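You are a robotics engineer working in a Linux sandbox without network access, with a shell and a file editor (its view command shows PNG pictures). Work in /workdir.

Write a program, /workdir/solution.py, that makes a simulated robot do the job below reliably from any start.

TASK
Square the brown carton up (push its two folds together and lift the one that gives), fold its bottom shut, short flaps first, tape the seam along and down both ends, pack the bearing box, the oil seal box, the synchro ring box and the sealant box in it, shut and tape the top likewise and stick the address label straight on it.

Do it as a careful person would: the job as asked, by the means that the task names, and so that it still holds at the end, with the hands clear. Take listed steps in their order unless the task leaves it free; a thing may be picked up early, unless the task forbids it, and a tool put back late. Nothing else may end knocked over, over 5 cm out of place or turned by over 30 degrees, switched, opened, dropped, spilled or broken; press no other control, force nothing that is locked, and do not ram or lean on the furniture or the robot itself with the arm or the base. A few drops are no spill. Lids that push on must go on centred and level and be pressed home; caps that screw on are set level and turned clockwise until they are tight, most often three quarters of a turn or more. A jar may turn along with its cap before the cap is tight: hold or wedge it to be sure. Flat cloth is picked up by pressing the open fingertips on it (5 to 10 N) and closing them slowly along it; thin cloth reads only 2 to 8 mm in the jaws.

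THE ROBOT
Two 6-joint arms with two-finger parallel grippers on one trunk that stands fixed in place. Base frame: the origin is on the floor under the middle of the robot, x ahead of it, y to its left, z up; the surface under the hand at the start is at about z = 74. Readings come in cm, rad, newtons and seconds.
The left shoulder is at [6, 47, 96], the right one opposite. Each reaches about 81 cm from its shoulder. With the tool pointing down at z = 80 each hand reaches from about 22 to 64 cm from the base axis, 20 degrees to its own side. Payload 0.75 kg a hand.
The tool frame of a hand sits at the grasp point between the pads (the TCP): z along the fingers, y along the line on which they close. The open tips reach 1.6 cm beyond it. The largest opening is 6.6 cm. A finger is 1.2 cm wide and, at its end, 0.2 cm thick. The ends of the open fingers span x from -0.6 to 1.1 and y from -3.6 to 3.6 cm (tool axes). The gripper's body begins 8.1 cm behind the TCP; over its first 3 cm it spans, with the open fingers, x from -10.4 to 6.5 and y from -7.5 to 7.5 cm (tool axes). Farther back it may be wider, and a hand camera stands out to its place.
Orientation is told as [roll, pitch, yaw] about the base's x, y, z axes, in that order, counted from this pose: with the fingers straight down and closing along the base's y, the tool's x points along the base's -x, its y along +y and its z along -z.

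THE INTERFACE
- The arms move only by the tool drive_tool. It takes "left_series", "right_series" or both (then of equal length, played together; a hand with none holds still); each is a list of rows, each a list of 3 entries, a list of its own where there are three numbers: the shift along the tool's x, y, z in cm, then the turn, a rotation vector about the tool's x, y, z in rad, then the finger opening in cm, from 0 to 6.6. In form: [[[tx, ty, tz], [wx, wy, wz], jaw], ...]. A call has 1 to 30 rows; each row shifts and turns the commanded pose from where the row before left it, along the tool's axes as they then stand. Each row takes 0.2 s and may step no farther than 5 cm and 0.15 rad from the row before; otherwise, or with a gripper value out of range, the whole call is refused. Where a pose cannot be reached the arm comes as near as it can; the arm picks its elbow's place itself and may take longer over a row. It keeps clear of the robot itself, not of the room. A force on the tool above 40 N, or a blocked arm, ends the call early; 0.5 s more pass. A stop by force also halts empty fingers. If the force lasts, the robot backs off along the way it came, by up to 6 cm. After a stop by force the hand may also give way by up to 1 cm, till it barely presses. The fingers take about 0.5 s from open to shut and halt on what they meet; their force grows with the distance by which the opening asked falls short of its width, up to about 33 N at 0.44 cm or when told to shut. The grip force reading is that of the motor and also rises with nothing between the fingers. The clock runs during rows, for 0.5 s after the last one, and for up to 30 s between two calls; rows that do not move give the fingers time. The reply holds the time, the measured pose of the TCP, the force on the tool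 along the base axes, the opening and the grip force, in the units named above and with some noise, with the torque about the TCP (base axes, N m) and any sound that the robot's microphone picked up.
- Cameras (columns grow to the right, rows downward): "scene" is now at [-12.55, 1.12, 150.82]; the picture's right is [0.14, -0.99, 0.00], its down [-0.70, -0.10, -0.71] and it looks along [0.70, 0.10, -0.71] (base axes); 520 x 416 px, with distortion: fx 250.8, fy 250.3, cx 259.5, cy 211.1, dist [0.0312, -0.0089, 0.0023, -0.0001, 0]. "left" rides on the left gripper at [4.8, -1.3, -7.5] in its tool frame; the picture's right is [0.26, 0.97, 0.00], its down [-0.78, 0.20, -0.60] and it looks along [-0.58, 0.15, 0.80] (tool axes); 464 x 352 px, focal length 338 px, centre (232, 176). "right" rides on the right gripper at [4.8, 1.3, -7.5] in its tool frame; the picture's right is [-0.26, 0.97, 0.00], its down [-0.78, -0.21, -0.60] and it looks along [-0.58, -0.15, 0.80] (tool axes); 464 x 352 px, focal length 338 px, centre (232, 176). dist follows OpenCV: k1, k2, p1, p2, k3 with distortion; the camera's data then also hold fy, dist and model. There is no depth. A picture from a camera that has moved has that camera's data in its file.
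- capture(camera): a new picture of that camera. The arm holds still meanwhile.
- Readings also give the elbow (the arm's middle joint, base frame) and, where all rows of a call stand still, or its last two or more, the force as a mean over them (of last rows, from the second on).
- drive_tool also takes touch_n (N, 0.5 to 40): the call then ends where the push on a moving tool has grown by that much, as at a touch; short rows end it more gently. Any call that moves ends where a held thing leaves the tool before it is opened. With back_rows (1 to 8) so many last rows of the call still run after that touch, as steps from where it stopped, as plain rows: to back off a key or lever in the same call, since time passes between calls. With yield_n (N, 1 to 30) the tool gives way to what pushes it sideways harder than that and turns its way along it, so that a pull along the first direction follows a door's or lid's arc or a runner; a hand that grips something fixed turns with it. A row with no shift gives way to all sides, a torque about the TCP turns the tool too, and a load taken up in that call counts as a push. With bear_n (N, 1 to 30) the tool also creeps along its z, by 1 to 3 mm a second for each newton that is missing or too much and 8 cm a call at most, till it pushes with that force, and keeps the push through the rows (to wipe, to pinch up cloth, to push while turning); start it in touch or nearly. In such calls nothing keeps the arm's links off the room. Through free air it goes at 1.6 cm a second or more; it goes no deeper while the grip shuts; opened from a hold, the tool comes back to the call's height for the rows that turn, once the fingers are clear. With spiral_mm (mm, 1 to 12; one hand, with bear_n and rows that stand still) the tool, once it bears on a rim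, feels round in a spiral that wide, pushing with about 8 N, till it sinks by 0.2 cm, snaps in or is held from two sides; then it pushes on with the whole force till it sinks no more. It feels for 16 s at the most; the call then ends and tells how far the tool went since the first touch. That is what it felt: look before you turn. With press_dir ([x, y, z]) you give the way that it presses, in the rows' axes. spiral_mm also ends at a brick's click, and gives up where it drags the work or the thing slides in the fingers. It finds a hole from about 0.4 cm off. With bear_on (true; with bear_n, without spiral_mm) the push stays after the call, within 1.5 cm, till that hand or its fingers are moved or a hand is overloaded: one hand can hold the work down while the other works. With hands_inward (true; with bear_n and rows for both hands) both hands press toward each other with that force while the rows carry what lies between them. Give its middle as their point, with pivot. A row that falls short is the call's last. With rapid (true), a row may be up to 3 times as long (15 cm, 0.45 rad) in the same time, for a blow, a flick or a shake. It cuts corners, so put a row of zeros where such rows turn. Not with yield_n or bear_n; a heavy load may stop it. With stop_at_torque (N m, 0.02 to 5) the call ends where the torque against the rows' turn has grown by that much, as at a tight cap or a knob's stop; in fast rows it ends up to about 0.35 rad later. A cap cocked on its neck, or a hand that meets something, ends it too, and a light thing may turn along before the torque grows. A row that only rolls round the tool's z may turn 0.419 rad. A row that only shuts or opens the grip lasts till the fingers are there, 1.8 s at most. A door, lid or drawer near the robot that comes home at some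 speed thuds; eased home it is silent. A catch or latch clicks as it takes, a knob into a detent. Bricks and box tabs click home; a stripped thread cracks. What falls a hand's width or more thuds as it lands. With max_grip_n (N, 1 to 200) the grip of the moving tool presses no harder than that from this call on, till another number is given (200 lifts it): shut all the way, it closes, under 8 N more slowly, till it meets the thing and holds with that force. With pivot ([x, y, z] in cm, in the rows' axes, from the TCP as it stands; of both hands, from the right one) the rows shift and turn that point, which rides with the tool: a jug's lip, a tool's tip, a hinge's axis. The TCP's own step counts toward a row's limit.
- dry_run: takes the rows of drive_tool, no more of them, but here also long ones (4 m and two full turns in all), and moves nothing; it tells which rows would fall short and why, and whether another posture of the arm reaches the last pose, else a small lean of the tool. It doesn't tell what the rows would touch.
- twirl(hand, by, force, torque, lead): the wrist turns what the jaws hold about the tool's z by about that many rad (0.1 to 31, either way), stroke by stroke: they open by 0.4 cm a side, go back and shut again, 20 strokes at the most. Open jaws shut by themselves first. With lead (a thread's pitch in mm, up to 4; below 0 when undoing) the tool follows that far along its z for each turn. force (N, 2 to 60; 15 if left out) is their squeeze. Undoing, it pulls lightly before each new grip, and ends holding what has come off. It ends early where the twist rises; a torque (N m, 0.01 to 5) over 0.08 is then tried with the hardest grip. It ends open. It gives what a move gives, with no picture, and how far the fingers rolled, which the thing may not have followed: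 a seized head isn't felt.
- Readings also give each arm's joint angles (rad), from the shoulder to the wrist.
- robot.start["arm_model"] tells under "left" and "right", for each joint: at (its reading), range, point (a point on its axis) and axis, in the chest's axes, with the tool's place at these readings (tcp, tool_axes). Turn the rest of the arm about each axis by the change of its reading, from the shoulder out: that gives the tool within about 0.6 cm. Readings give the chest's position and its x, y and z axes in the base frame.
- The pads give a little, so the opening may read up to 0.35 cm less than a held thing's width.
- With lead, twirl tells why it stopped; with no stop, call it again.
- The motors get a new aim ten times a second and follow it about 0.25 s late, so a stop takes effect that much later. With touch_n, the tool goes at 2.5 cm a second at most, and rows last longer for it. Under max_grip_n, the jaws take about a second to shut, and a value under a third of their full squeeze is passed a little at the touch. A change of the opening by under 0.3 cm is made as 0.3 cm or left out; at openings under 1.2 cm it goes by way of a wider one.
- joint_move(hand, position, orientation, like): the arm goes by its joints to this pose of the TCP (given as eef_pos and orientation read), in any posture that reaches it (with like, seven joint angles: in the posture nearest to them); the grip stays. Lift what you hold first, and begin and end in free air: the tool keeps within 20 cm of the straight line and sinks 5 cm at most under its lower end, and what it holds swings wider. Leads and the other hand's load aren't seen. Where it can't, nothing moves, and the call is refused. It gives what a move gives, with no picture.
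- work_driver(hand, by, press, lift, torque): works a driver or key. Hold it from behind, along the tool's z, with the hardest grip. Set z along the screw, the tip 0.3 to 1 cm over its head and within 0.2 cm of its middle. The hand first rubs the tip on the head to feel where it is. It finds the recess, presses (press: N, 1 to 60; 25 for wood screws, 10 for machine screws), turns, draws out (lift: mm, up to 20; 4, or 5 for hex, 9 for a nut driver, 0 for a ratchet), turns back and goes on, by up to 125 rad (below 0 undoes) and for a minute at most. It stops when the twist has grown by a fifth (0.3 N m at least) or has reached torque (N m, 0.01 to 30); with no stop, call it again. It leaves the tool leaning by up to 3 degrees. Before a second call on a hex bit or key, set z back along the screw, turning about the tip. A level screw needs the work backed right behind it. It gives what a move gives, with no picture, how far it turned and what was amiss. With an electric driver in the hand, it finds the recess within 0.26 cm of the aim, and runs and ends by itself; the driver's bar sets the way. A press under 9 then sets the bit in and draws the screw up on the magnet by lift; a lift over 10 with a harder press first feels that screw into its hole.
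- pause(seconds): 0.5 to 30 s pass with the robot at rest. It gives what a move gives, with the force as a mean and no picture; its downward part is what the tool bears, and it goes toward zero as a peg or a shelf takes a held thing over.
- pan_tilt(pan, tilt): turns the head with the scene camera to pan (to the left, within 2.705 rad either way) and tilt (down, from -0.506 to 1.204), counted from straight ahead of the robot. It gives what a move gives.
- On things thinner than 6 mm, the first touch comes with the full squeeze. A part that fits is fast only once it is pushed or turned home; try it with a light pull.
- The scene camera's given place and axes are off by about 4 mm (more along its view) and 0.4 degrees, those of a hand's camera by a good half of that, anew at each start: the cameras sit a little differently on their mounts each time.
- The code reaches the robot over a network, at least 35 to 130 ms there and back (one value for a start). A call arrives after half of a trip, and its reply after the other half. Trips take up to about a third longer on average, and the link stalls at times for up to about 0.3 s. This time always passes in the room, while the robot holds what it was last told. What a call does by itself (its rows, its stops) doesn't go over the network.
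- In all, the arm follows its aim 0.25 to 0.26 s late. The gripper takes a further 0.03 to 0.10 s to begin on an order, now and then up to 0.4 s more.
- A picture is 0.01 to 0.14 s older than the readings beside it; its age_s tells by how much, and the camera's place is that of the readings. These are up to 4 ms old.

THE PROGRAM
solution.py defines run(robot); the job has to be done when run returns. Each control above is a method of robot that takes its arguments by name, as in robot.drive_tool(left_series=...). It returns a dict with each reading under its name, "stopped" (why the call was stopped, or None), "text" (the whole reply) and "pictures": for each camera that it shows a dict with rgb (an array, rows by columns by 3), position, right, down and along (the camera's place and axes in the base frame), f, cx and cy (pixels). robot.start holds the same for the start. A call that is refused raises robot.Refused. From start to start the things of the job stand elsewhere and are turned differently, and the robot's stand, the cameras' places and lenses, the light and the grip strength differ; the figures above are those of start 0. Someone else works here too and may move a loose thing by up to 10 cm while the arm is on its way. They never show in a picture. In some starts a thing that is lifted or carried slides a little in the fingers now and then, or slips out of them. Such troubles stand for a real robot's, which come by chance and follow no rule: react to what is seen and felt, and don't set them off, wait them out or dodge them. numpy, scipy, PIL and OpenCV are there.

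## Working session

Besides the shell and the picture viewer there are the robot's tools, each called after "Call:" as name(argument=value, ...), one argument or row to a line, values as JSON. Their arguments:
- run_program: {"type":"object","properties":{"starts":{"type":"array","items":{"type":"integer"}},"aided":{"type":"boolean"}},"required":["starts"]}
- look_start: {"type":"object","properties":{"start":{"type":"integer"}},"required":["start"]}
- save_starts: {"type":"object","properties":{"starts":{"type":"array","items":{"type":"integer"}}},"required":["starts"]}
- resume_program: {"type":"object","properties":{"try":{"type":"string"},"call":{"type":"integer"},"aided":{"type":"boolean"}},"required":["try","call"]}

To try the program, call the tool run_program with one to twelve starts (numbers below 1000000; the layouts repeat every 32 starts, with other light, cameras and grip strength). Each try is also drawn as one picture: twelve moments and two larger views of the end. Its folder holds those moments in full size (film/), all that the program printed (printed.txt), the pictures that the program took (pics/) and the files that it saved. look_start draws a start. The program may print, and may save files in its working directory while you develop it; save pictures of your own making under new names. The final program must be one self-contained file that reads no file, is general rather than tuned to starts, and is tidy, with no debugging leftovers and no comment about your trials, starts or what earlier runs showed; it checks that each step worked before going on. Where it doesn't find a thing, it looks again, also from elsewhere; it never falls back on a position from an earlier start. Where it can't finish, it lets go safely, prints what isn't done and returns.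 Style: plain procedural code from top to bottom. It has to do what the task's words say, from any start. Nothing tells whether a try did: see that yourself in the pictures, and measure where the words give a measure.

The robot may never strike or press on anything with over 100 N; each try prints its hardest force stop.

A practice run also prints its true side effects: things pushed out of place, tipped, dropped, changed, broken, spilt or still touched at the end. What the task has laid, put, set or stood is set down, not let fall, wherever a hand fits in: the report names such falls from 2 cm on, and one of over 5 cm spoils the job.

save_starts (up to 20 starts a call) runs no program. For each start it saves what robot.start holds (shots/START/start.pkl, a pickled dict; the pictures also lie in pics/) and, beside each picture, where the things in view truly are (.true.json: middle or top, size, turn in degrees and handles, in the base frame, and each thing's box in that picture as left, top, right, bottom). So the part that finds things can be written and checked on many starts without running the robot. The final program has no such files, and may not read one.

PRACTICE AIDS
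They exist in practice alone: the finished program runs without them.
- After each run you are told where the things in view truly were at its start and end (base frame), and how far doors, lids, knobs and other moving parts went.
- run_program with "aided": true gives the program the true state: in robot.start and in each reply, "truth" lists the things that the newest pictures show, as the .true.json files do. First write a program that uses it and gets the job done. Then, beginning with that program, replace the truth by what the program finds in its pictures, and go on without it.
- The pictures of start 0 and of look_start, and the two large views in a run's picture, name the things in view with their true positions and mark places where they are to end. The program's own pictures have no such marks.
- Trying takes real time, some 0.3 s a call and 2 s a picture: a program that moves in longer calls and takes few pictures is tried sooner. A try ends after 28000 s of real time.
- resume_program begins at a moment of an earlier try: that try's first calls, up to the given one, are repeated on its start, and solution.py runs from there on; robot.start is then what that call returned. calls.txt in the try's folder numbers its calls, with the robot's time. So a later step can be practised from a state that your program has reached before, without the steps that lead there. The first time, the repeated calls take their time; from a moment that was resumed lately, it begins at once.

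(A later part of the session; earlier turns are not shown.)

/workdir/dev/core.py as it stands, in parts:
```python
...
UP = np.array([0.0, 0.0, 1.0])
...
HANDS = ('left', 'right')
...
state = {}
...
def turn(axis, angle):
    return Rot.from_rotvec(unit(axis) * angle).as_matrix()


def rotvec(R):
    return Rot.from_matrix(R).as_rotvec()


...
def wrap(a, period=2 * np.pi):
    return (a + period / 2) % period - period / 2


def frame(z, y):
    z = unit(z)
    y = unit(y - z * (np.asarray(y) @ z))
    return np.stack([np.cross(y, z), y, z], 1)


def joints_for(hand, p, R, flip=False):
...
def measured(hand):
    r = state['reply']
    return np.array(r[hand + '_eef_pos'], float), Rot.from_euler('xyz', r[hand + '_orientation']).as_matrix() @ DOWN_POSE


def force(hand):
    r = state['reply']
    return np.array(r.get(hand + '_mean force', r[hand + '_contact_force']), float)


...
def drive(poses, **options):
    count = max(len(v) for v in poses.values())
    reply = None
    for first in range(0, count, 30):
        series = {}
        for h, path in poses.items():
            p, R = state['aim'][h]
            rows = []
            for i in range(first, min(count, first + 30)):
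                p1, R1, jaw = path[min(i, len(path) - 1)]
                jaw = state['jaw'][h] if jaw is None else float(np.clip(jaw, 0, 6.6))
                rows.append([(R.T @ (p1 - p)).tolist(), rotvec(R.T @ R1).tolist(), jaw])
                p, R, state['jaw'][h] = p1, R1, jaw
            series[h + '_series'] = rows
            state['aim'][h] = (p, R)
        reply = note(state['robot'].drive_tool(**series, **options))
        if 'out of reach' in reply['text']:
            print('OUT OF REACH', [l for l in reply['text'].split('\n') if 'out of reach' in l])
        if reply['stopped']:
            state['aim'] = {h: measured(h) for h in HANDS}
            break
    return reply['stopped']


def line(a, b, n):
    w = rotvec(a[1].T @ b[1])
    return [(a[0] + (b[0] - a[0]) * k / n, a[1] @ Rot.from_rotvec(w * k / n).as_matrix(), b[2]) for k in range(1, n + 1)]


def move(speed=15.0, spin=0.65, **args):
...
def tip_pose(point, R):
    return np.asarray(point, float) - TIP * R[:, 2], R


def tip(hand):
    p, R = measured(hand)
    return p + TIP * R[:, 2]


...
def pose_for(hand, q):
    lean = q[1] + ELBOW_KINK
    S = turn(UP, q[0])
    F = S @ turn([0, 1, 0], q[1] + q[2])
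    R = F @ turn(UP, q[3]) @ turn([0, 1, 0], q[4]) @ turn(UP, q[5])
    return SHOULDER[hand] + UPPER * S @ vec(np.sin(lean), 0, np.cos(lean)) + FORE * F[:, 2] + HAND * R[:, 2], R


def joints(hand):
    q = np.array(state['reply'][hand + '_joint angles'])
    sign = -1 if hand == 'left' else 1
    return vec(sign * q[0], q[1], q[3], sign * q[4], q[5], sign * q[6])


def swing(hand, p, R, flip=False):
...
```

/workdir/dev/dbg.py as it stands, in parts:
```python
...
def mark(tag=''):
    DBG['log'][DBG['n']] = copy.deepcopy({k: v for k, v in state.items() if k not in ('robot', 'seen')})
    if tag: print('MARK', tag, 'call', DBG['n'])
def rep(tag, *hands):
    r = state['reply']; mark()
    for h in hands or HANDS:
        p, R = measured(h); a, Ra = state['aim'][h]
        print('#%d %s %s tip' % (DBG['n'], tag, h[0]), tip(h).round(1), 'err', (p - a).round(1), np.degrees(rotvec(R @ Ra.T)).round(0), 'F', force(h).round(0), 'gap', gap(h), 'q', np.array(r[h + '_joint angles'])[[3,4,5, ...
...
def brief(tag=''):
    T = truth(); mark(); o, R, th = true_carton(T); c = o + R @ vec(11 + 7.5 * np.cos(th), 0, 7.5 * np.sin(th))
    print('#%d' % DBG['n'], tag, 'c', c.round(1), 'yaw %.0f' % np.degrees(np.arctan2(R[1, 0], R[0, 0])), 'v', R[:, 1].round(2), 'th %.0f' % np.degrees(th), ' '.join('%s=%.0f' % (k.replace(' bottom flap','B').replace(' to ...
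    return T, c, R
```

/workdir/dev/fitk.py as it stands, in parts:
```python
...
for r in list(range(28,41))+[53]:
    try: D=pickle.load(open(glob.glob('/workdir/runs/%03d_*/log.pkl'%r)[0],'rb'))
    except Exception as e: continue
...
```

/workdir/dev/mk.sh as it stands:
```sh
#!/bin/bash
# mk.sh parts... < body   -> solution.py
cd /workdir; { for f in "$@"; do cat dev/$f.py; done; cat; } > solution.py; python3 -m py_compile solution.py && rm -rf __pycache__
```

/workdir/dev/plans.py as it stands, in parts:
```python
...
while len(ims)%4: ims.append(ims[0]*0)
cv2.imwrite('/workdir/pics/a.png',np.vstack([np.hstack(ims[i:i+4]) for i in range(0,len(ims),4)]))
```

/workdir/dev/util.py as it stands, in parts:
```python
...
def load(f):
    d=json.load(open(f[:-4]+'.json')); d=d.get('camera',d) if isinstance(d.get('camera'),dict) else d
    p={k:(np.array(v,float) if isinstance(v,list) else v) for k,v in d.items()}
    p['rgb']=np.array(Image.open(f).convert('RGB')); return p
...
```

Call:
resume_program(
  try="057_start15",
  call=237,
  aided=true,
)

```text
start 15: the program ran to its end; ended at 301 s after 40 calls; force stops 1, the hardest at 40 N; side effects: none; picture: runs/060_start15/film.png
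truly, at the start (base frame, cm): brown carton middle [42.5, -2.5, 74.2], turned -90.0 degrees; bearing box middle [33.5, 17.7, 76.0], turned -86.0 degrees; brown carton inside top [38.0, -2.5, 81.8], turned -90.0 degrees; oil seal box middle [33.8, 27.3, 75.9], turned -95.0 degrees; synchro ring box middle [47.5, 17.7, 76.4], turned -93.0 degrees; sealant box middle [47.0, 27.3, 76.3], turned 2.0 degrees; address label middle [63.4, 18.0, 81.5], turned -90.0 degrees; order board middle [42.0, 22.5, 74.4], turned -90.0 degrees; brown carton left bottom flap middle [34.0, 1.0, 74.8], turned to 0.0 degrees (shut 90.0, open 0.0); brown carton front bottom flap middle [33.6, -2.5, 74.2], turned to 0.0 degrees (shut 90.0, open 0.0); brown carton back bottom flap middle [33.6, -17.5, 75.1], turned to 0.0 degrees (shut 90.0, open 0.0); brown carton left wall middle [42.5, 1.0, 74.8], turned to 2.0 degrees (shut 90.0, open 0.0); brown carton back wall middle [42.5, -17.5, 75.1], turned to 178.0 degrees (shut 90.0, open 0.0); brown carton left top flap middle [51.0, 1.0, 74.8], turned to 0.0 degrees (shut 90.0, open 0.0); label feeder middle [66.0, 18.0, 77.7], turned -90.0 degrees; brown carton front top flap middle [51.4, -2.5, 74.2], turned to 0.0 degrees (shut 90.0, open 0.0)
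truly, at the end (base frame, cm): brown carton middle [49.0, -4.8, 86.6], turned 175.0 degrees; bearing box middle [34.3, 18.4, 76.0], turned -82.0 degrees; brown carton inside top [48.2, -12.5, 91.1], turned 175.0 degrees; oil seal box middle [34.0, 27.9, 75.9], turned -91.0 degrees; synchro ring box middle [48.8, 20.3, 76.4], turned -85.0 degrees; sealant box middle [47.1, 28.8, 76.3], turned 6.0 degrees; address label middle [63.4, 18.0, 81.5], turned -90.0 degrees; brown carton back wall middle [46.9, -20.0, 86.6], turned to 92.2 degrees (shut 90.0, open 0.0); brown carton front bottom flap middle [48.6, -8.6, 91.7], turned to 89.7 degrees (shut 90.0, open 0.0); brown carton back bottom flap middle [47.3, -16.2, 91.7], turned to 89.6 degrees (shut 90.0, open 0.0); brown carton front top flap middle [49.0, -4.9, 77.8], turned to 0.6 degrees (shut 90.0, open 0.0); brown carton right bottom flap middle [40.6, -11.9, 91.3], turned to 89.7 degrees (shut 90.0, open 0.0); brown carton left wall middle [59.1, -13.5, 86.6], turned to 87.8 degrees (shut 90.0, open 0.0); brown carton right wall middle [36.8, -11.4, 86.6], turned to 87.8 degrees (shut 90.0, open 0.0); red tape gun middle [46.2, -41.0, 76.9], turned 0.0 degrees; brown carton right top flap middle [36.8, -11.3, 78.2], turned to -0.0 degrees (shut 90.0, open 0.0)
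truly, parts that move: brown carton left bottom flap turns from 90 (shut) to 0 (open) degrees: 0 at the start, 0 to 0 on the way, 0 at the end; brown carton front bottom flap turns from 90 (shut) to 0 (open) degrees: 0 at the start, 0 to 89.8 on the way, 89.7 at the end; brown carton back bottom flap turns from 90 (shut) to 0 (open) degrees: 0 at the start, 0 to 89.8 on the way, 89.6 at the end; brown carton left wall turns from 90 (shut) to 0 (open) degrees: 2 at the start, 2 to 87.8 on the way, 87.8 at the end; brown carton back wall turns from 90 (shut) to 0 (open) degrees: 178 at the start, 92.2 to 178 on the way, 92.2 at the end; brown carton left top flap turns from 90 (shut) to 0 (open) degrees: 0 at the start, 0 to 0 on the way, 0 at the end; brown carton front top flap turns from 90 (shut) to 0 (open) degrees: 0 at the start, 0 to 1.4 on the way, 0.6 at the end; brown carton back top flap turns from 90 (shut) to 0 (open) degrees: 1.9 at the start, 0.9 to 1.9 on the way, 0.9 at the end
0 frontB=90 rightB=90 
#243 up l tip [41.2 -6.2 90. ] err [ 3.   2.9 -4.5] [4. 2. 4.] F [ 1. 13. -9.] gap 0.0 q [ 1.5  1.4  0.6 -0.1] 
#243 up r tip [ 41.  -21.3  93. ] err [ 1.3 -2.5 -1.6] [-1.  2. -4.] F [ -2. -14.  -3.] gap 0.0 q [ 2.   1.3  1.1 -0.6] 
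#244  c [ 40.6 -13.6  91.9] yaw -178 v [ 0.31 -0.12 -0.94] th 88 backB=90 frontB=90 rightB=90 
#246  c [ 40.7 -13.6  91.9] yaw -178 v [ 0.33 -0.12 -0.94] th 88 backB=90 frontB=90 rightB=90 
#248  c [ 40.7 -13.6  92. ] yaw -178 v [ 0.34 -0.11 -0.93] th 88 backB=90 frontB=90 rightB=90 
#251 again c [ 46.5 -13.6  86.6] yaw 179 v [ 0.  0. -1.] th 88 backB=90 frontB=90 rightB=90 
#254 sq l tip [47.3 -5.7 85.7] err [ 2.7  3.  -1.4] [ 2. -0.  2.] F [-7. 18.  3.] gap 6.59 q [ 1.2  1.3  0.7 -1.8] 
#254 sq r tip [ 46.6 -21.3  85.7] err [ 1.2 -2.9 -1.4] [-1.  0. -3.] F [  8. -11.  -3.] gap 6.59 q [ 1.9  1.4  1.  -2.3] 
#255  c [ 46.7 -13.3  86.6] yaw 177 v [-0.  0. -1.] th 88 backB=90 frontB=90 rightB=90 
#256 up l tip [47.6 -5.8 91.1] err [ 2.9  2.8 -3.5] [3. 1. 3.] F [ 2.  8. -6.] gap 6.59 q [ 1.1  1.2  0.8 -1.5] 
#256 up r tip [ 46.3 -21.   92.6] err [ 0.9 -2.6 -2. ] [-1.  2. -3.] F [-1. -8. -5.] gap 6.59 q [ 1.9  1.3  1.1 -2.1] 
#257  c [ 46.7 -13.4  87.7] yaw 177 v [ 0.   -0.01 -1.  ] th 88 backB=90 frontB=90 rightB=90 
#259  c [ 46.7 -13.4  87.8] yaw 177 v [ 0.   -0.01 -1.  ] th 88 backB=90 frontB=90 rightB=90 
#261  c [ 46.7 -13.4  87.9] yaw 178 v [ 0.01 -0.01 -1.  ] th 88 backB=90 frontB=90 rightB=90 
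#264 again c [ 48.  -12.8  86.6] yaw 176 v [-0.  0. -1.] th 88 backB=90 frontB=90 rightB=90 
#267 sq l tip [49.6 -5.6 88.7] err [3.1 2.2 1.6] [-1. -1.  3.] F [10.  6. -1.] gap 6.59 q [ 1.1  1.8  1.  -2.1] 
#267 sq r tip [ 48.9 -20.5  88.5] err [ 2.2 -2.9  1.3] [ 1. -1. -4.] F [  6. -14.  -3.] gap 6.59 q [ 1.9  1.7  1.3 -2.5] 
#268  c [ 49.2 -12.6  86.6] yaw 175 v [ 0.  0. -1.] th 88 backB=90 frontB=90 rightB=90 
#269 up l tip [49.5 -5.5 95.1] err [3.  2.3 0.4] [-0. -1.  3.] F [10.  4. -5.] gap 6.59 q [ 1.1  1.7  1.  -2. ] 
#269 up r tip [ 48.8 -20.3  95.5] err [ 2.  -2.8  0.9] [ 1. -1. -4.] F [  6. -11.  -5.] gap 6.59 q [ 1.9  1.7  1.3 -2.4] 
#270  c [ 48.9 -12.6  93.3] yaw 175 v [-0.   -0.04 -1.  ] th 88 backB=90 frontB=90 rightB=90 
#272  c [ 48.9 -12.6  93.3] yaw 175 v [-0.01 -0.04 -1.  ] th 88 backB=90 frontB=90 rightB=90 
#274  c [ 48.9 -12.5  93.4] yaw 174 v [-0.01 -0.04 -1.  ] th 88 backB=90 frontB=90 rightB=90 
#277 again c [ 47.9 -12.4  86.6] yaw 174 v [ 0.  0. -1.] th 88 backB=90 frontB=90 rightB=90
```

```bash
cd /workdir; cat runs/060*/printed.txt | cut -c1-150 | head -14
```

```text
#238  c [ 40.4 -13.9  86.6] yaw -177 v [ 0.  0. -1.] th 88 backB=90 backT=2 frontB=90 rightB=90 
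#241 sq l tip [41.  -6.3 85.3] err [ 2.8  2.8 -1.8] [2. 1. 3.] F [-7. 21.  3.] gap 0.0 q [ 1.5  1.6  0.6 -0.4] 
#241 sq r tip [ 41.2 -21.6  85.7] err [ 1.5 -2.8 -1.4] [-1.  1. -3.] F [  8. -14.  -5.] gap 0.0 q [ 2.1  1.4  1.1 -0.8] 
#242  c [ 40.6 -13.7  86.6] yaw -179 v [ 0.  0. -1.] th 88 backB=90 frontB=90 rightB=90 
#243 up l tip [41.2 -6.2 90. ] err [ 3.   2.9 -4.5] [4. 2. 4.] F [ 1. 13. -9.] gap 0.0 q [ 1.5  1.4  0.6 -0.1] 
#243 up r tip [ 41.  -21.3  93. ] err [ 1.3 -2.5 -1.6] [-1.  2. -4.] F [ -2. -14.  -3.] gap 0.0 q [ 2.   1.3  1.1 -0.6] 
#244  c [ 40.6 -13.6  91.9] yaw -178 v [ 0.31 -0.12 -0.94] th 88 backB=90 frontB=90 rightB=90 
#246  c [ 40.7 -13.6  91.9] yaw -178 v [ 0.33 -0.12 -0.94] th 88 backB=90 frontB=90 rightB=90 
#248  c [ 40.7 -13.6  92. ] yaw -178 v [ 0.34 -0.11 -0.93] th 88 backB=90 frontB=90 rightB=90 
#251 again c [ 46.5 -13.6  86.6] yaw 179 v [ 0.  0. -1.] th 88 backB=90 frontB=90 rightB=90 
#254 sq l tip [47.3 -5.7 85.7] err [ 2.7  3.  -1.4] [ 2. -0.  2.] F [-7. 18.  3.] gap 6.59 q [ 1.2  1.3  0.7 -1.8] 
#254 sq r tip [ 46.6 -21.3  85.7] err [ 1.2 -2.9 -1.4] [-1.  0. -3.] F [  8. -11.  -3.] gap 6.59 q [ 1.9  1.4  1.  -2.3] 
#255  c [ 46.7 -13.3  86.6] yaw 177 v [-0.  0. -1.] th 88 backB=90 frontB=90 rightB=90 
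#256 up l tip [47.6 -5.8 91.1] err [ 2.9  2.8 -3.5] [3. 1. 3.] F [ 2.  8. -6.] gap 6.59 q [ 1.1  1.2  0.8 -1.5] 
```

```bash
cd /workdir; dev/mk.sh core dbg x1 <<'EOF'
FROM=(57,233)
def main(robot):
    T,c,R=brief()
    f=-R[:,0]; n=np.cross(UP,f); q=c-2.5*UP
    def H(h,d,z,roll,pit,x=0):
        s=1 if h=='left' else -1; zz=-s*n
        return tip_pose(q+s*n*(7.85+d)+z*UP+x*f*(1 if s>0 else .6),frame(zz,np.cross(UP,zz))@turn(UP,s*np.radians(roll))@turn([0,1,0],np.radians(pit)))+(6.6,)
    B=lambda *ps,**k: move(left=[H('left',*p) for p in ps],right=[H('right',*p) for p in ps],**k)
    for h in HANDS: swing(h,*H(h,4,8,0,15)[:2])
    B((3,.7,0,10),(0.5,.7,0,10),speed=10); rep('at')
    B((-3,.7,0,10,-2),speed=5); rep('sq'); brief()
    B((-3,9,0,0,-2),speed=12); rep('up'); brief()
    B((-3,9,-90,0,-2)); rep('90'); brief()
    B((-3,9,-180,-5,-2)); rep('180'); brief()
    B((-3,4,-180,-30,-2),speed=6); rep('low'); brief()
    B((-3,-1.7,-180,-33,-2),speed=6); rep('down'); brief()
    B((0,-1.7,-180,-33,0),(3,-1,-180,-33),speed=6); rep('free'); brief(); mark('free')
EOF
```

```text
(no output)
```

Call:
resume_program(
  try="057_start15",
  call=233,
  aided=true,
)

```text
start 15: the program ran to its end; ended at 279 s after 18 calls; force stops 0; side effects: sp carton back top is still touched; sp carton does not stay where it was left; picture: runs/061_start15/film.png
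truly, at the start (base frame, cm): brown carton middle [42.5, -2.5, 74.2], turned -90.0 degrees; bearing box middle [33.5, 17.7, 76.0], turned -86.0 degrees; brown carton inside top [38.0, -2.5, 81.8], turned -90.0 degrees; oil seal box middle [33.8, 27.3, 75.9], turned -95.0 degrees; synchro ring box middle [47.5, 17.7, 76.4], turned -93.0 degrees; sealant box middle [47.0, 27.3, 76.3], turned 2.0 degrees; address label middle [63.4, 18.0, 81.5], turned -90.0 degrees; order board middle [42.0, 22.5, 74.4], turned -90.0 degrees; brown carton left bottom flap middle [34.0, 1.0, 74.8], turned to 0.0 degrees (shut 90.0, open 0.0); brown carton front bottom flap middle [33.6, -2.5, 74.2], turned to 0.0 degrees (shut 90.0, open 0.0); brown carton back bottom flap middle [33.6, -17.5, 75.1], turned to 0.0 degrees (shut 90.0, open 0.0); brown carton left wall middle [42.5, 1.0, 74.8], turned to 2.0 degrees (shut 90.0, open 0.0); brown carton back wall middle [42.5, -17.5, 75.1], turned to 178.0 degrees (shut 90.0, open 0.0); brown carton left top flap middle [51.0, 1.0, 74.8], turned to 0.0 degrees (shut 90.0, open 0.0); label feeder middle [66.0, 18.0, 77.7], turned -90.0 degrees; brown carton front top flap middle [51.4, -2.5, 74.2], turned to 0.0 degrees (shut 90.0, open 0.0)
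truly, at the end (base frame, cm): brown carton middle [41.3, -13.5, 83.4], turned 8.0 degrees; bearing box middle [34.3, 18.4, 76.0], turned -82.0 degrees; oil seal box middle [34.0, 27.9, 75.9], turned -91.0 degrees; synchro ring box middle [48.8, 20.3, 76.4], turned -85.0 degrees; sealant box middle [47.1, 28.8, 76.3], turned 6.0 degrees; address label middle [63.4, 18.0, 81.5], turned -90.0 degrees; brown carton back top flap middle [43.6, -25.7, 83.1], turned to 117.3 degrees (shut 90.0, open 0.0); brown carton back wall middle [43.9, -28.0, 79.0], turned to 92.2 degrees (shut 90.0, open 0.0); brown carton back bottom flap middle [43.2, -22.9, 75.2], turned to 89.7 degrees (shut 90.0, open 0.0); brown carton left wall middle [31.5, -22.3, 81.2], turned to 87.8 degrees (shut 90.0, open 0.0); brown carton left bottom flap middle [35.1, -20.3, 76.7], turned to 89.7 degrees (shut 90.0, open 0.0); brown carton left top flap middle [31.8, -24.7, 89.3], turned to -0.0 degrees (shut 90.0, open 0.0); brown carton front bottom flap middle [41.6, -15.7, 77.4], turned to 89.7 degrees (shut 90.0, open 0.0); brown carton front top flap middle [41.7, -16.0, 91.9], turned to -0.1 degrees (shut 90.0, open 0.0); brown carton right bottom flap middle [49.7, -18.5, 76.7], turned to 89.7 degrees (shut 90.0, open 0.0); brown carton right wall middle [53.7, -19.2, 81.2], turned to 87.8 degrees (shut 90.0, open 0.0)
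truly, parts that move: brown carton left bottom flap turns from 90 (shut) to 0 (open) degrees: 0 at the start, 0 to 89.7 on the way, 89.7 at the end; brown carton front bottom flap turns from 90 (shut) to 0 (open) degrees: 0 at the start, 0 to 89.8 on the way, 89.7 at the end; brown carton back bottom flap turns from 90 (shut) to 0 (open) degrees: 0 at the start, 0 to 89.9 on the way, 89.7 at the end; brown carton left wall turns from 90 (shut) to 0 (open) degrees: 2 at the start, 2 to 87.8 on the way, 87.8 at the end; brown carton back wall turns from 90 (shut) to 0 (open) degrees: 178 at the start, 92.2 to 178 on the way, 92.2 at the end; brown carton left top flap turns from 90 (shut) to 0 (open) degrees: 0 at the start, 0 to 0 on the way, -0 at the end; brown carton front top flap turns from 90 (shut) to 0 (open) degrees: 0 at the start, -0.1 to 1 on the way, -0.1 at the end; brown carton right bottom flap turns from 90 (shut) to 0 (open) degrees: 89.7 at the start, 89.7 to 89.7 on the way, 89.7 at the end
39.4 -5.1 84. ] err [-0.4  0.5 -0.8] [ 1.  0. -0.] F [-5.  5.  5.] gap 6.59 q [ 1.6  2.2  0.9 -2.6] 
#237 at r tip [ 40.2 -22.2  84.5] err [-0.6 -0.  -0.4] [-0.  1.  0.] F [-6. -1.  5.] gap 6.55 q [ 2.   1.5  1.4 -2.7] 
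#238 sq l tip [41.2 -6.4 83.9] err [ 3.   2.8 -0.9] [1. 1. 3.] F [-8. 27.  9.] gap 6.59 q [ 1.6  2.2  0.9 -2.6] 
#238 sq r tip [ 41.3 -21.6  84.4] err [ 1.7 -2.8 -0.5] [-0.  1. -4.] F [  5. -20.   2.] gap 6.59 q [ 2.1  1.6  1.4 -2.7] 
#239  c [ 42.  -13.9  86.6] yaw 179 v [ 0.  0. -1.] th 88 backB=90 frontB=90 rightB=90 
#240 up l tip [41.4 -6.6 89.9] err [ 3.2  2.6 -3.2] [3. 2. 4.] F [ 8.  6. -8.] gap 6.59 q [ 1.6  2.3  1.  -2.6] 
#240 up r tip [ 41.4 -21.5  91.8] err [ 1.9 -2.7 -1.3] [-1.  1. -4.] F [  5. -14.  -6.] gap 6.59 q [ 2.1  1.7  1.5 -2.6] 
#241  c [ 42.1 -13.8  93.5] yaw 178 v [-0.   -0.08 -1.  ] th 88 backB=90 frontB=90 rightB=90 
#242 90 l tip [41.  -6.9 90.7] err [ 2.8  2.2 -2.4] [2. 1. 3.] F [ 1. 14. -3.] gap 6.59 q [ 1.6  2.3  1.  -1. ] 
#242 90 r tip [ 41.4 -21.4  92. ] err [ 1.8 -2.6 -1.2] [-1.  1. -4.] F [  6. -14.  -5.] gap 6.55 q [ 2.1  1.7  1.5 -1.1] 
#243  c [ 44.3 -14.   93.1] yaw 180 v [-1.    0.09 -0.01] th 88 frontB=90 leftB=90 
#244 180 l tip [40.5 -6.7 89.1] err [ 2.3  2.4 -4. ] [3. 1. 3.] F [ 1. 12. -9.] gap 6.59 q [1.6 2.2 0.9 0.6] 
#244 180 r tip [ 41.9 -22.   92.2] err [ 2.3 -3.2 -1. ] [-0.  1. -6.] F [  1. -15.  -4.] gap 6.55 q [2.1 1.7 1.4 0.6] 
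#245  c [ 43.4 -14.9  90. ] yaw -3 v [0.   0.19 0.98] th 88 frontB=90 rightB=90 
#246 low l tip [39.8 -7.  84.7] err [ 1.7  2.1 -3.4] [3. 1. 2.] F [ 1.  8. -5.] gap 6.59 q [1.5 1.5 0.5 1.3] 
#246 low r tip [ 40.  -20.6  86.9] err [ 0.6 -1.8 -1.2] [-0.  2. -2.] F [ -1. -11.  -2.] gap 6.55 q [2.1 1.4 1.1 0.8] 
#247  c [ 41.8 -14.1  80.4] yaw 2 v [ 0.01 -0.17  0.99] th 88 backB=90 backT=42 frontB=90 rightB=90 
#248 down l tip [37.9 -8.7 81.4] err [-0.2  0.5 -1. ] [ 1.  1. -0.] F [-5.  6.  4.] gap 6.59 q [1.5 1.6 0.5 1.2] 
#248 down r tip [ 39.  -18.6  82.9] err [-0.4  0.2  0.5] [1. 0. 1.] F [-9. -4. 17.] gap 6.55 q [2.1 1.4 1.  0.7] 
#249  c [ 41.2 -16.4  79.3] yaw 7 v [ 0.   -0.01  1.  ] th 88 backB=90 backT=101 frontB=90 rightB=90 
#250 free l tip [39.3 -2.7 80.9] err [-0.4  0.3 -2.2] [ 2.  1. -0.] F [ 8. -7. -6.] gap 6.59 q [1.6 1.6 0.6 1.1] 
#250 free r tip [ 40.6 -24.1  82.5] err [-0.3  0.6 -0.6] [0. 0. 1.] F [ 5.  3. -1.] gap 6.59 q [2.1 1.3 1.1 0.7] 
#251  c [ 42.6 -20.7  81.2] yaw 8 v [ 0.04 -0.29  0.96] th 88 backB=90 backT=117 frontB=90 
MARK free call 251
```

```bash
cd /workdir; cat runs/061*/printed.txt | cut -c1-150 | head -12
```

```text
#234  c [ 40.4 -13.9  86.6] yaw -177 v [-0.  0. -1.] th 88 backB=90 frontB=90 rightB=90 
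#237 at l tip [39.4 -5.1 84. ] err [-0.4  0.5 -0.8] [ 1.  0. -0.] F [-5.  5.  5.] gap 6.59 q [ 1.6  2.2  0.9 -2.6] 
#237 at r tip [ 40.2 -22.2  84.5] err [-0.6 -0.  -0.4] [-0.  1.  0.] F [-6. -1.  5.] gap 6.55 q [ 2.   1.5  1.4 -2.7] 
#238 sq l tip [41.2 -6.4 83.9] err [ 3.   2.8 -0.9] [1. 1. 3.] F [-8. 27.  9.] gap 6.59 q [ 1.6  2.2  0.9 -2.6] 
#238 sq r tip [ 41.3 -21.6  84.4] err [ 1.7 -2.8 -0.5] [-0.  1. -4.] F [  5. -20.   2.] gap 6.59 q [ 2.1  1.6  1.4 -2.7] 
#239  c [ 42.  -13.9  86.6] yaw 179 v [ 0.  0. -1.] th 88 backB=90 frontB=90 rightB=90 
#240 up l tip [41.4 -6.6 89.9] err [ 3.2  2.6 -3.2] [3. 2. 4.] F [ 8.  6. -8.] gap 6.59 q [ 1.6  2.3  1.  -2.6] 
#240 up r tip [ 41.4 -21.5  91.8] err [ 1.9 -2.7 -1.3] [-1.  1. -4.] F [  5. -14.  -6.] gap 6.59 q [ 2.1  1.7  1.5 -2.6] 
#241  c [ 42.1 -13.8  93.5] yaw 178 v [-0.   -0.08 -1.  ] th 88 backB=90 frontB=90 rightB=90 
#242 90 l tip [41.  -6.9 90.7] err [ 2.8  2.2 -2.4] [2. 1. 3.] F [ 1. 14. -3.] gap 6.59 q [ 1.6  2.3  1.  -1. ] 
#242 90 r tip [ 41.4 -21.4  92. ] err [ 1.8 -2.6 -1.2] [-1.  1. -4.] F [  6. -14.  -5.] gap 6.55 q [ 2.1  1.7  1.5 -1.1] 
#243  c [ 44.3 -14.   93.1] yaw 180 v [-1.    0.09 -0.01] th 88 frontB=90 leftB=90 
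```

```bash
cd /workdir; cat > dev/stiff.py <<'E'
import sys,pickle,glob; sys.path.insert(0,'dev')
from core import *
import matplotlib
matplotlib.use('Agg')
import matplotlib.pyplot as plt
def jac(h,q):
    p,R=pose_for(h,q); J=np.zeros((6,6))
    for i in range(6):
        d=q.copy(); d[i]+=1e-5; p2,R2=pose_for(h,d); J[:3,i]=(p2-p)/1e-5/100; J[3:,i]=rotvec(R2@R.T)/1e-5
    return J
D=[]
for d in sorted(glob.glob('runs/0[3-6]*')):
    try: L=pickle.load(open(d+'/log.pkl','rb'))
    except Exception: continue
    for n,name,aim,k,out in L['calls']:
        if name!='drive_tool' or out['stopped'] or 'bear_n' in k or 'out of reach' in out['text']: continue
        state['reply']=out
        for h in HANDS:
            q=joints(h); pm,Rm=measured(h); fl=q[4]<0
            qa=joints_for(h,*aim[h],fl)[:6]; qm=joints_for(h,pm,Rm,fl)[:6]
            e=wrap(qa-qm)
            if abs(q[4])<.3 or np.abs(e).max()>.3: continue
            tau=jac(h,qm).T@np.r_[out[h+'_contact_force'],out[h+'_moment']]
            D.append(np.r_[e,tau,h=='left',int(d[5:8])])
D=np.array(D); print(D.shape)
fig,ax=plt.subplots(2,3,figsize=(14,8))
for i in range(6):
    a=ax.flat[i]; a.scatter(D[:,i],-D[:,6+i],c=D[:,12],s=4,cmap='coolwarm'); a.set_title('joint %d'%i); a.grid()
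plt.tight_layout(); plt.savefig('pics/a.png',dpi=80)
E
python3 dev/stiff.py
```

```text
Traceback (most recent call last):
  File "/workdir/dev/stiff.py", line 3, in <module>
    import matplotlib
ModuleNotFoundError: No module named 'matplotlib'
```

```bash
cd /workdir; cat > dev/plot.py <<'E'
import numpy as np, cv2
def panels(items, cols=3, w=440, h=300, out='/workdir/pics/a.png'):
    rows=(len(items)+cols-1)//cols; im=np.full((rows*h,cols*w,3),255,np.uint8)
    for k,(title,x,y,c) in enumerate(items):
        ox,oy=(k%cols)*w,(k//cols)*h; x=np.asarray(x); y=np.asarray(y)
        X=lambda v:int(ox+20+(v-x.min())/(np.ptp(x)+1e-9)*(w-40)); Y=lambda v:int(oy+h-20-(v-y.min())/(np.ptp(y)+1e-9)*(h-50))
        if x.min()<0<x.max(): cv2.line(im,(X(0),oy+25),(X(0),oy+h-15),(180,)*3)
        if y.min()<0<y.max(): cv2.line(im,(ox+15,Y(0)),(ox+w-15,Y(0)),(180,)*3)
        for i in range(len(x)): cv2.circle(im,(X(x[i]),Y(y[i])),1,[(200,0,0),(0,0,220),(0,150,0),(0,150,200)][int(c[i])%4] if c is not None else (0,0,0),-1)
        cv2.putText(im,'%s x[%.3g,%.3g] y[%.3g,%.3g]'%(title,x.min(),x.max(),y.min(),y.max()),(ox+5,oy+15),0,.45,(0,0,0))
    cv2.imwrite(out,im)
E
python3 - <<'E'
s=open('/workdir/dev/stiff.py').read()
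s=s.replace("import matplotlib\nmatplotlib.use('Agg')\nimport matplotlib.pyplot as plt\n","from plot import panels\n")
s=s[:s.index('fig,ax')]+"panels([('j%d'%i,D[:,i],-D[:,6+i],D[:,12]) for i in range(6)])\n"
open('/workdir/dev/stiff.py','w').write(s)
E
python3 dev/stiff.py
```

```text
(796, 14)
```

View /workdir/pics/a.png

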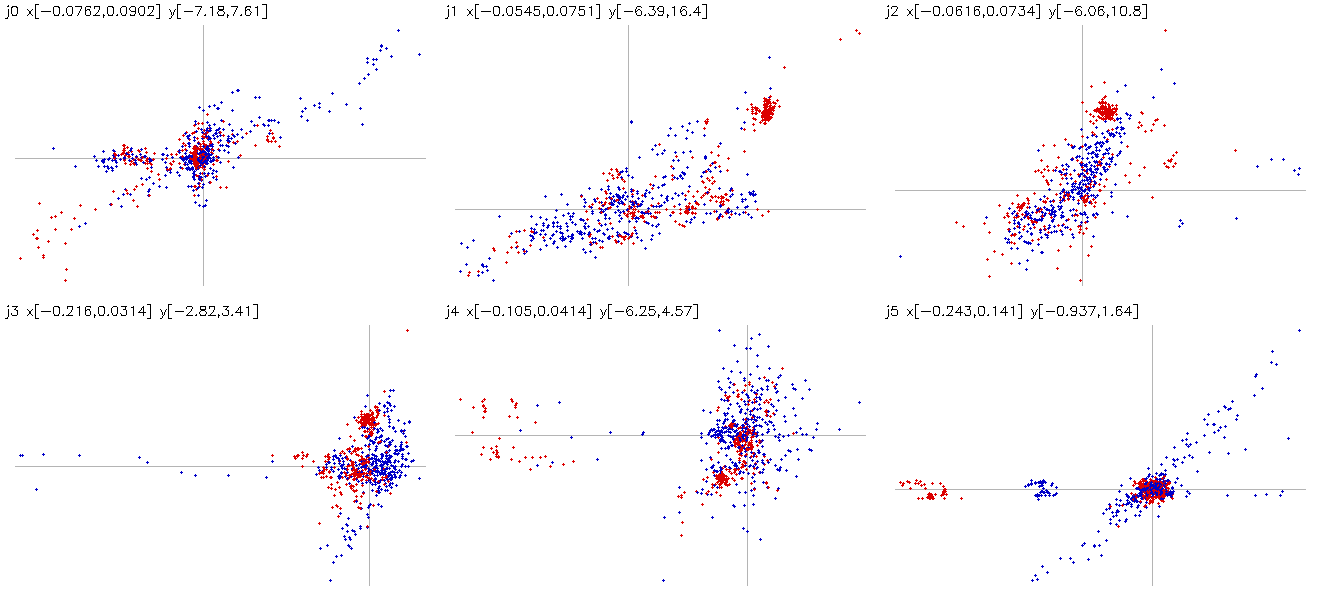

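```bash
cd /workdir; dev/mk.sh core dbg x1 <<'EOF'
FROM=(57,233)
def main(robot):
    T,c,R=brief()
    f=-R[:,0]; n=np.cross(UP,f); q=c-2.2*UP
    off={h:np.zeros(3) for h in HANDS}
    def H(h,d,z,roll,pit):
        s=1 if h=='left' else -1; zz=-s*n
        return tip_pose(q+s*n*(7.85+d)+z*UP,frame(zz,np.cross(UP,zz))@turn(UP,s*np.radians(roll))@turn([0,1,0],np.radians(pit)))
    def B(p,gain=.7,**k):
        G={h:H(h,*p) for h in HANDS}
        move(**{h:(G[h][0]+off[h],G[h][1],6.6) for h in HANDS},**k)
        for h in HANDS:
            e=G[h][0]-measured(h)[0]; off[h]=np.clip(off[h]+gain*(e-n*(e@n)),-5,5)
    K=dict(bear_n=12,hands_inward=True)
    for h in HANDS: swing(h,*H(h,4,8,-180,-25))
    B((3,0,-180,-25),speed=10); B((0.3,0,-180,-25),speed=10); rep('at')
    drive({h:[state['aim'][h]+(None,)]*8 for h in HANDS},**K); rep('sq'); brief()
    B((0.3,3,-180,-20),speed=4,**K); brief()
    B((0.3,8,-180,-10),speed=5,**K); rep('up'); brief()
    B((0.3,8,-135,-3),**K); B((0.3,8,-90,0),**K); brief()
    B((0.3,8,-45,3),**K); B((0.3,7,0,10),**K); rep('180'); brief()
    B((0.3,2,0,20),speed=4,**K); rep('low'); brief()
    B((0.3,-2,0,25),speed=4,**K); brief()
    B((0.3,-3.5,0,25),speed=4,**K); rep('down'); brief()
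    B((7,-3.5,0,25),speed=6); rep('free'); brief(); mark('free')
EOF
```

```text
(no output)
```

Call:
resume_program(
  try="057_start15",
  call=233,
  aided=true,
)

```text
start 15: the program ran to its end; ended at 289 s after 25 calls; force stops 4, the hardest at 47 N; side effects: none; picture: runs/062_start15/film.png
truly, at the start (base frame, cm): brown carton middle [42.5, -2.5, 74.2], turned -90.0 degrees; bearing box middle [33.5, 17.7, 76.0], turned -86.0 degrees; brown carton inside top [38.0, -2.5, 81.8], turned -90.0 degrees; oil seal box middle [33.8, 27.3, 75.9], turned -95.0 degrees; synchro ring box middle [47.5, 17.7, 76.4], turned -93.0 degrees; sealant box middle [47.0, 27.3, 76.3], turned 2.0 degrees; address label middle [63.4, 18.0, 81.5], turned -90.0 degrees; order board middle [42.0, 22.5, 74.4], turned -90.0 degrees; brown carton left bottom flap middle [34.0, 1.0, 74.8], turned to 0.0 degrees (shut 90.0, open 0.0); brown carton front bottom flap middle [33.6, -2.5, 74.2], turned to 0.0 degrees (shut 90.0, open 0.0); brown carton back bottom flap middle [33.6, -17.5, 75.1], turned to 0.0 degrees (shut 90.0, open 0.0); brown carton left wall middle [42.5, 1.0, 74.8], turned to 2.0 degrees (shut 90.0, open 0.0); brown carton back wall middle [42.5, -17.5, 75.1], turned to 178.0 degrees (shut 90.0, open 0.0); brown carton left top flap middle [51.0, 1.0, 74.8], turned to 0.0 degrees (shut 90.0, open 0.0); label feeder middle [66.0, 18.0, 77.7], turned -90.0 degrees; brown carton front top flap middle [51.4, -2.5, 74.2], turned to 0.0 degrees (shut 90.0, open 0.0)
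truly, at the end (base frame, cm): brown carton middle [51.4, -6.4, 86.6], turned -179.0 degrees; bearing box middle [34.3, 18.4, 76.0], turned -82.0 degrees; brown carton inside top [51.5, -14.1, 91.1], turned -179.0 degrees; oil seal box middle [34.0, 27.9, 75.9], turned -91.0 degrees; synchro ring box middle [48.8, 20.3, 76.4], turned -85.0 degrees; sealant box middle [47.1, 28.8, 76.3], turned 6.0 degrees; address label middle [63.4, 18.0, 81.5], turned -90.0 degrees; brown carton back wall middle [51.1, -21.7, 86.6], turned to 92.1 degrees (shut 90.0, open 0.0); brown carton back bottom flap middle [51.0, -17.9, 91.7], turned to 89.7 degrees (shut 90.0, open 0.0); brown carton right wall middle [40.0, -14.2, 86.6], turned to 87.9 degrees (shut 90.0, open 0.0); brown carton right bottom flap middle [43.9, -14.3, 91.3], turned to 89.7 degrees (shut 90.0, open 0.0); brown carton front bottom flap middle [51.4, -10.2, 91.7], turned to 89.7 degrees (shut 90.0, open 0.0); brown carton front top flap middle [51.4, -6.4, 77.8], turned to 0.1 degrees (shut 90.0, open 0.0); brown carton right top flap middle [40.1, -14.2, 78.1], turned to 1.4 degrees (shut 90.0, open 0.0); red tape gun middle [46.2, -41.0, 76.9], turned 0.0 degrees; order board middle [42.4, 23.7, 74.4], turned -86.0 degrees
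truly, parts that move: brown carton left bottom flap turns from 90 (shut) to 0 (open) degrees: 0 at the start, 0 to 89.7 on the way, 89.7 at the end; brown carton front bottom flap turns from 90 (shut) to 0 (open) degrees: 0 at the start, 0 to 89.8 on the way, 89.7 at the end; brown carton back bottom flap turns from 90 (shut) to 0 (open) degrees: 0 at the start, 0 to 89.8 on the way, 89.7 at the end; brown carton left wall turns from 90 (shut) to 0 (open) degrees: 2 at the start, 2 to 2 on the way, 2 at the end; brown carton back wall turns from 90 (shut) to 0 (open) degrees: 178 at the start, 92.1 to 178 on the way, 92.1 at the end; brown carton left top flap turns from 90 (shut) to 0 (open) degrees: 0 at the start, 0 to 0 on the way, 0 at the end; brown carton front top flap turns from 90 (shut) to 0 (open) degrees: 0 at the start, -2.8 to 1 on the way, 0.1 at the end; brown carton right bottom flap turns from 90 (shut) to 0 (open) degrees: 89.7 at the start, 89.7 to 89.7 on the way, 89.7 at the end
3.6  86.7] yaw -179 v [-0. -0. -1.] th 88 backB=90 frontB=90 rightB=90 
#243 up l tip [44.  -5.9 91.4] err [ 5.6 -0.1 -3.5] [3. 1. 6.] F [10. 11. -6.] gap 6.52 q [1.5 2.  0.7 0.8] 
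#243 up r tip [ 42.6 -21.3  92.4] err [ 1.9  0.7 -1.3] [-1.  1. -5.] F [  7. -19.  -6.] gap 6.55 q [2.1 1.6 1.3 0.7] 
#244  c [ 41.1 -13.6  91.8] yaw 178 v [ 0.01 -0.04 -1.  ] th 88 backB=90 frontB=90 rightB=90 
#247  c [ 42.6 -13.2  90.2] yaw -179 v [ 0.47 -0.01 -0.88] th 88 backB=90 frontB=90 leftB=90 rightB=90 
#249 180 l tip [39.7 -7.3 91.6] err [ 4.7 -1.1 -0.4] [-1.  6.  5.] F [ 1. 17.  4.] gap 6.59 q [ 1.6  2.2  0.8 -2.4] 
#249 180 r tip [ 41.4 -21.1  92.1] err [2.  1.  1.1] [ 1.  5. -5.] F [  3. -16.   9.] gap 6.59 q [ 2.1  1.6  1.4 -2.5] 
#250  c [ 45.8 -13.4  89.2] yaw -170 v [ 0.29  0.04 -0.96] th 88 backB=90 frontB=90 rightB=90 
#251 low l tip [40.3 -7.5 91.8] err [0. 0. 0.] [0. 0. 0.] F [ 2. -2.  1.] gap 6.59 q [ 1.6  2.2  0.7 -2.4] stopped in row 5 (right hand): the force on the tool passed its limit at 47 N (the readings are from
#251 low r tip [ 42.4 -21.2  92.4] err [0. 0. 0.] [0. 0. 0.] F [-3.  1.  3.] gap 6.55 q [ 2.1  1.6  1.3 -2.5] stopped in row 5 (right hand): the force on the tool passed its limit at 47 N (the readings are from
#252  c [ 46.8 -13.6  88.9] yaw -171 v [ 0.24  0.03 -0.97] th 88 backB=90 frontB=90 rightB=90 
#254  c [ 48.  -13.8  88.2] yaw -172 v [ 0.16  0.02 -0.99] th 88 backB=90 frontB=90 frontT=-2 rightB=90 
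#255 down l tip [43.5 -8.1 91.3] err [0. 0. 0.] [0. 0. 0.] F [0. 0. 2.] gap 6.59 q [ 1.5  2.2  0.7 -2.3] stopped in row 9 (right hand): the force on the tool passed its limit at 40 N (the readings are from
#255 down r tip [ 45.1 -21.7  92.1] err [0. 0. 0.] [0. 0. 0.] F [-1.  1.  2.] gap 6.55 q [ 2.1  1.7  1.3 -2.5] stopped in row 9 (right hand): the force on the tool passed its limit at 40 N (the readings are from
#256  c [ 49.2 -14.   87.5] yaw -173 v [ 0.09  0.01 -1.  ] th 88 backB=90 frontB=90 frontT=-3 rightB=90 
#257 free l tip [40.5 -5.5 87. ] err [0. 0. 0.] [0. 0. 0.] F [-4.  4. -1.] gap 6.59 q [ 1.7  2.2  0.8 -2.4] stopped in row 8 (right hand): the force on the tool passed its limit at 41 N (the readings are from
#257 free r tip [ 45.4 -24.8  91.8] err [0. 0. 0.] [0. 0. 0.] F [-1. -1.  0.] gap 6.55 q [ 2.1  1.7  1.3 -2.5] stopped in row 8 (right hand): the force on the tool passed its limit at 41 N (the readings are from
#258  c [ 51.2 -14.3  86.7] yaw -179 v [ 0. -0. -1.] th 88 backB=90 frontB=90 rightB=90 
MARK free call 258
```

```bash
cd /workdir; cat runs/062*/printed.txt | cut -c1-150 | head -9
```

```text
#234  c [ 40.4 -13.9  86.6] yaw -177 v [-0.  0. -1.] th 88 backB=90 frontB=90 rightB=90 
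#238 at l tip [39.6 -5.3 84.1] err [-0.4  0.4 -0.9] [ 1.  1. -0.] F [-6.  6.  3.] gap 6.59 q [1.6 1.8 0.7 0.9] 
#238 at r tip [ 40.4 -22.2  84.1] err [-0.5 -0.1 -0.4] [-0.  1.  0.] F [-5. -1.  4.] gap 6.55 q [2.1 1.4 1.2 0.6] 
#239 sq l tip [42.  -5.7 83.5] err [ 1.9  0.1 -1.5] [ 2. -0.  2.] F [-7. 14.  3.] gap 6.59 q [1.5 1.8 0.6 1. ] 
#239 sq r tip [ 41.4 -21.9  83.9] err [ 0.4  0.2 -0.6] [-1.  0. -2.] F [-6. -9.  4.] gap 6.55 q [2.  1.4 1.1 0.6] 
#240  c [ 40.5 -13.7  86.6] yaw -178 v [ 0.  0. -1.] th 88 backB=90 frontB=90 rightB=90 
#242  c [ 40.5 -13.6  86.7] yaw -179 v [-0. -0. -1.] th 88 backB=90 frontB=90 rightB=90 
#243 up l tip [44.  -5.9 91.4] err [ 5.6 -0.1 -3.5] [3. 1. 6.] F [10. 11. -6.] gap 6.52 q [1.5 2.  0.7 0.8] 
#243 up r tip [ 42.6 -21.3  92.4] err [ 1.9  0.7 -1.3] [-1.  1. -5.] F [  7. -19.  -6.] gap 6.55 q [2.1 1.6 1.3 0.7] 
```

```bash
cd /workdir; cat > dev/calls.py <<'E'
import sys,pickle,glob; sys.path.insert(0,'dev')
from core import *
np.set_printoptions(precision=3,suppress=True,linewidth=200)
L=pickle.load(open(glob.glob('runs/%03d*'%int(sys.argv[1]))[0]+'/log.pkl','rb'))
for n,name,aim,k,out in L['calls']:
    if name=='capture' or not int(sys.argv[2])<=n<=int(sys.argv[3]): continue
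    state['reply']=out
    for h in HANDS:
        pm,Rm=measured(h); qa=joints_for(h,*aim[h])[:6]; qm=joints_for(h,pm,Rm)[:6]
        print(n,h[0],tip(h).round(1),'q',joints(h),'e',wrap(qa-qm),force(h).round())
    if len(sys.argv)>4: print(out['text'])
E
python3 dev/calls.py 62 238 243; python3 dev/calls.py 62 239 239 t | tail -32;  python3 dev/calls.py 59 239 248
```

```text
238 l [39.6 -5.3 84.1] q [-0.791  0.74   1.587 -1.798  0.665 -0.922] e [ 0.    -0.005 -0.016 -0.006  0.001  0.002] [-6.  6.  3.]
238 r [ 40.4 -22.2  84.1] q [0.148 0.532 2.056 1.391 1.159 0.627] e [ 0.001 -0.004 -0.012  0.009 -0.001 -0.001] [-5. -1.  4.]
239 l [42.  -5.7 83.5] q [-0.773  0.784  1.508 -1.756  0.632 -0.97 ] e [-0.016 -0.049  0.063 -0.046  0.036  0.048] [-7. 14.  3.]
239 r [ 41.4 -21.9  83.9] q [0.159 0.536 2.047 1.426 1.124 0.632] e [-0.008 -0.009 -0.002 -0.026  0.034 -0.005] [-6. -9.  4.]
241 l [42.8 -5.7 85. ] q [-0.756  0.784  1.506 -1.843  0.679 -0.915] e [-0.02  -0.092  0.086 -0.028  0.045  0.038] [ 7.  6. -6.]
241 r [ 41.8 -21.7  86. ] q [0.143 0.525 2.039 1.461 1.197 0.654] e [-0.013 -0.035 -0.003 -0.039  0.049 -0.002] [ -1. -13.  -7.]
243 l [44.  -5.9 91.4] q [-0.747  0.703  1.545 -2.033  0.742 -0.817] e [-0.048 -0.128  0.148 -0.023  0.084  0.058] [10. 11. -6.]
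243 r [ 42.6 -21.3  92.4] q [0.126 0.442 2.054 1.573 1.321 0.672] e [-0.021 -0.029  0.011 -0.072  0.084  0.002] [  7. -19.  -6.]
239 l [42.  -5.7 83.5] q [-0.773  0.784  1.508 -1.756  0.632 -0.97 ] e [-0.016 -0.049  0.063 -0.046  0.036  0.048] [-7. 14.  3.]
239 r [ 41.4 -21.9  83.9] q [0.159 0.536 2.047 1.426 1.124 0.632] e [-0.008 -0.009 -0.002 -0.026  0.034 -0.005] [-6. -9.  4.]
clock: 268.3
left_eef_pos: [41.92, -4.23, 84.24]
left_orientation: [-0.01, 1.101, 1.65]
left_contact_force: [-7.7, 18.5, 3.5]
left_mean force: [-6.76, 14.23, 3.38]
left_moment: [-0.24, 0.1, -0.4]
left_finger_gap: 6.59
left_grasp_force: 0.1
left_joint angles: [0.773, 0.784, 0.0, 1.508, 1.756, 0.632, 0.97]
left_elbow: [24.18, 29.3, 113.0]
right_eef_pos: [41.43, -23.3, 84.6]
right_orientation: [-0.019, 1.119, -1.566]
right_contact_force: [-3.7, -11.8, 3.4]
right_mean force: [-5.63, -9.05, 3.65]
right_moment: [0.21, 0.05, 0.49]
right_finger_gap: 6.55
right_grasp_force: 0.0
right_joint angles: [0.159, 0.536, 0.0, 2.047, 1.426, 1.124, 0.632]
right_elbow: [26.19, -43.8, 118.8]
left joints allow a turn about the tool's z of: [4.014, -2.094]
right joints allow a turn about the tool's z of: [2.269, -3.665]
chest position: [0.0, 0.02, 96.01]
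chest axes: [[1.0, 0.0, 0.0], [0.0, 1.0, 0.0], [0.0, 0.0, 1.0]]
head pan, tilt: [-0.298, 0.85]
stops so far: 2
239 l [39.5 -5.5 82.6] q [-0.801  0.759  1.564 -1.728  0.625  0.578] e [-0.001 -0.013 -0.021  0.01   0.    -0.01 ] [-3.  4.  1.]
239 r [ 40.4 -21.9  83.3] q [ 0.169  0.529  2.054  1.375  1.107 -0.916] e [ 0.003 -0.019 -0.008  0.    -0.     0.003] [-3.  0. -1.]
240 l [40.4 -6.1 83.6] q [-0.801  0.759  1.518 -1.662  0.607  0.49 ] e [-0.01  -0.013 -0.025  0.009  0.004 -0.008] [-4.  7. -0.]
240 r [ 40.6 -21.5  83.4] q [ 0.182  0.529  2.042  1.375  1.098 -0.883] e [ 0.016 -0.028 -0.013  0.007 -0.     0.006] [-0. -4. -4.]
241 l [41.6 -6.2 84.3] q [-0.792  0.759  1.484 -1.627  0.593  0.447] e [-0.037 -0.007 -0.023 -0.004  0.002 -0.007] [-7. 16.  4.]
241 r [ 41.2 -21.5  83.7] q [ 0.182  0.52   2.033  1.377  1.084 -0.853] e [ 0.043 -0.031 -0.015  0.014  0.002  0.004] [ -1. -10.  -6.]
242 l [42.2 -6.1 84. ] q [-0.792  0.766  1.482 -1.644  0.565  0.452] e [-0.07  -0.01  -0.02  -0.017  0.003 -0.001] [-3. 17.  4.]
242 r [ 41.8 -21.4  84.2] q [ 0.185  0.506  2.033  1.391  1.068 -0.846] e [ 0.069 -0.03  -0.007  0.016  0.004  0.006] [  4. -12.  -6.]
244 l [40.1 -6.2 83.2] q [-0.826  0.747  1.531 -1.655  0.541  0.454] e [-0.066 -0.052 -0.013 -0.018  0.006 -0.008] [ 10.   3. -10.]
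244 r [ 41.6 -21.4  85.9] q [ 0.187  0.449  2.056  1.389  1.066 -0.822] e [ 0.071 -0.027  0.001  0.01   0.007  0.007] [  8. -11.  -4.]
245 l [40.2 -6.2 87. ] q [-0.826  0.668  1.532 -1.541  0.536  0.312] e [-0.068 -0.039 -0.023 -0.008  0.006 -0.012] [ 4. 10. -6.]
245 r [ 41.  -21.5  87.1] q [ 0.187  0.403  2.079  1.375  1.065 -0.794] e [ 0.074 -0.028 -0.001  0.012  0.008  0.009] [  8. -13.  -7.]
246 l [40.1 -6.2 89. ] q [-0.827  0.625  1.532 -1.47   0.536  0.227] e [-0.069 -0.036 -0.03  -0.005  0.007 -0.014] [ 2. 11. -6.]
246 r [ 40.9 -21.5  89. ] q [ 0.188  0.347  2.08   1.347  1.073 -0.728] e [ 0.072 -0.027 -0.006  0.009  0.012  0.01 ] [  6. -12.  -6.]
247 l [40.2 -6.3 91. ] q [-0.827  0.593  1.513 -1.384  0.539  0.124] e [-0.069 -0.038 -0.027 -0.007  0.007 -0.012] [ 0. 13. -5.]
247 r [ 40.6 -21.6  90.7] q [ 0.188  0.298  2.075  1.309  1.089 -0.654] e [ 0.072 -0.031 -0.014  0.015  0.011  0.007] [ -1. -15.  -7.]
248 l [40.  -6.5 92.2] q [-0.831  0.574  1.504 -1.344  0.543  0.075] e [-0.068 -0.036 -0.025 -0.012  0.007 -0.005] [ 4.  2. -6.]
248 r [ 40.6 -21.4  91.9] q [ 0.194  0.276  2.058  1.286  1.103 -0.609] e [ 0.066 -0.032 -0.017  0.015  0.01   0.01 ] [ 1. -5. -6.]
```

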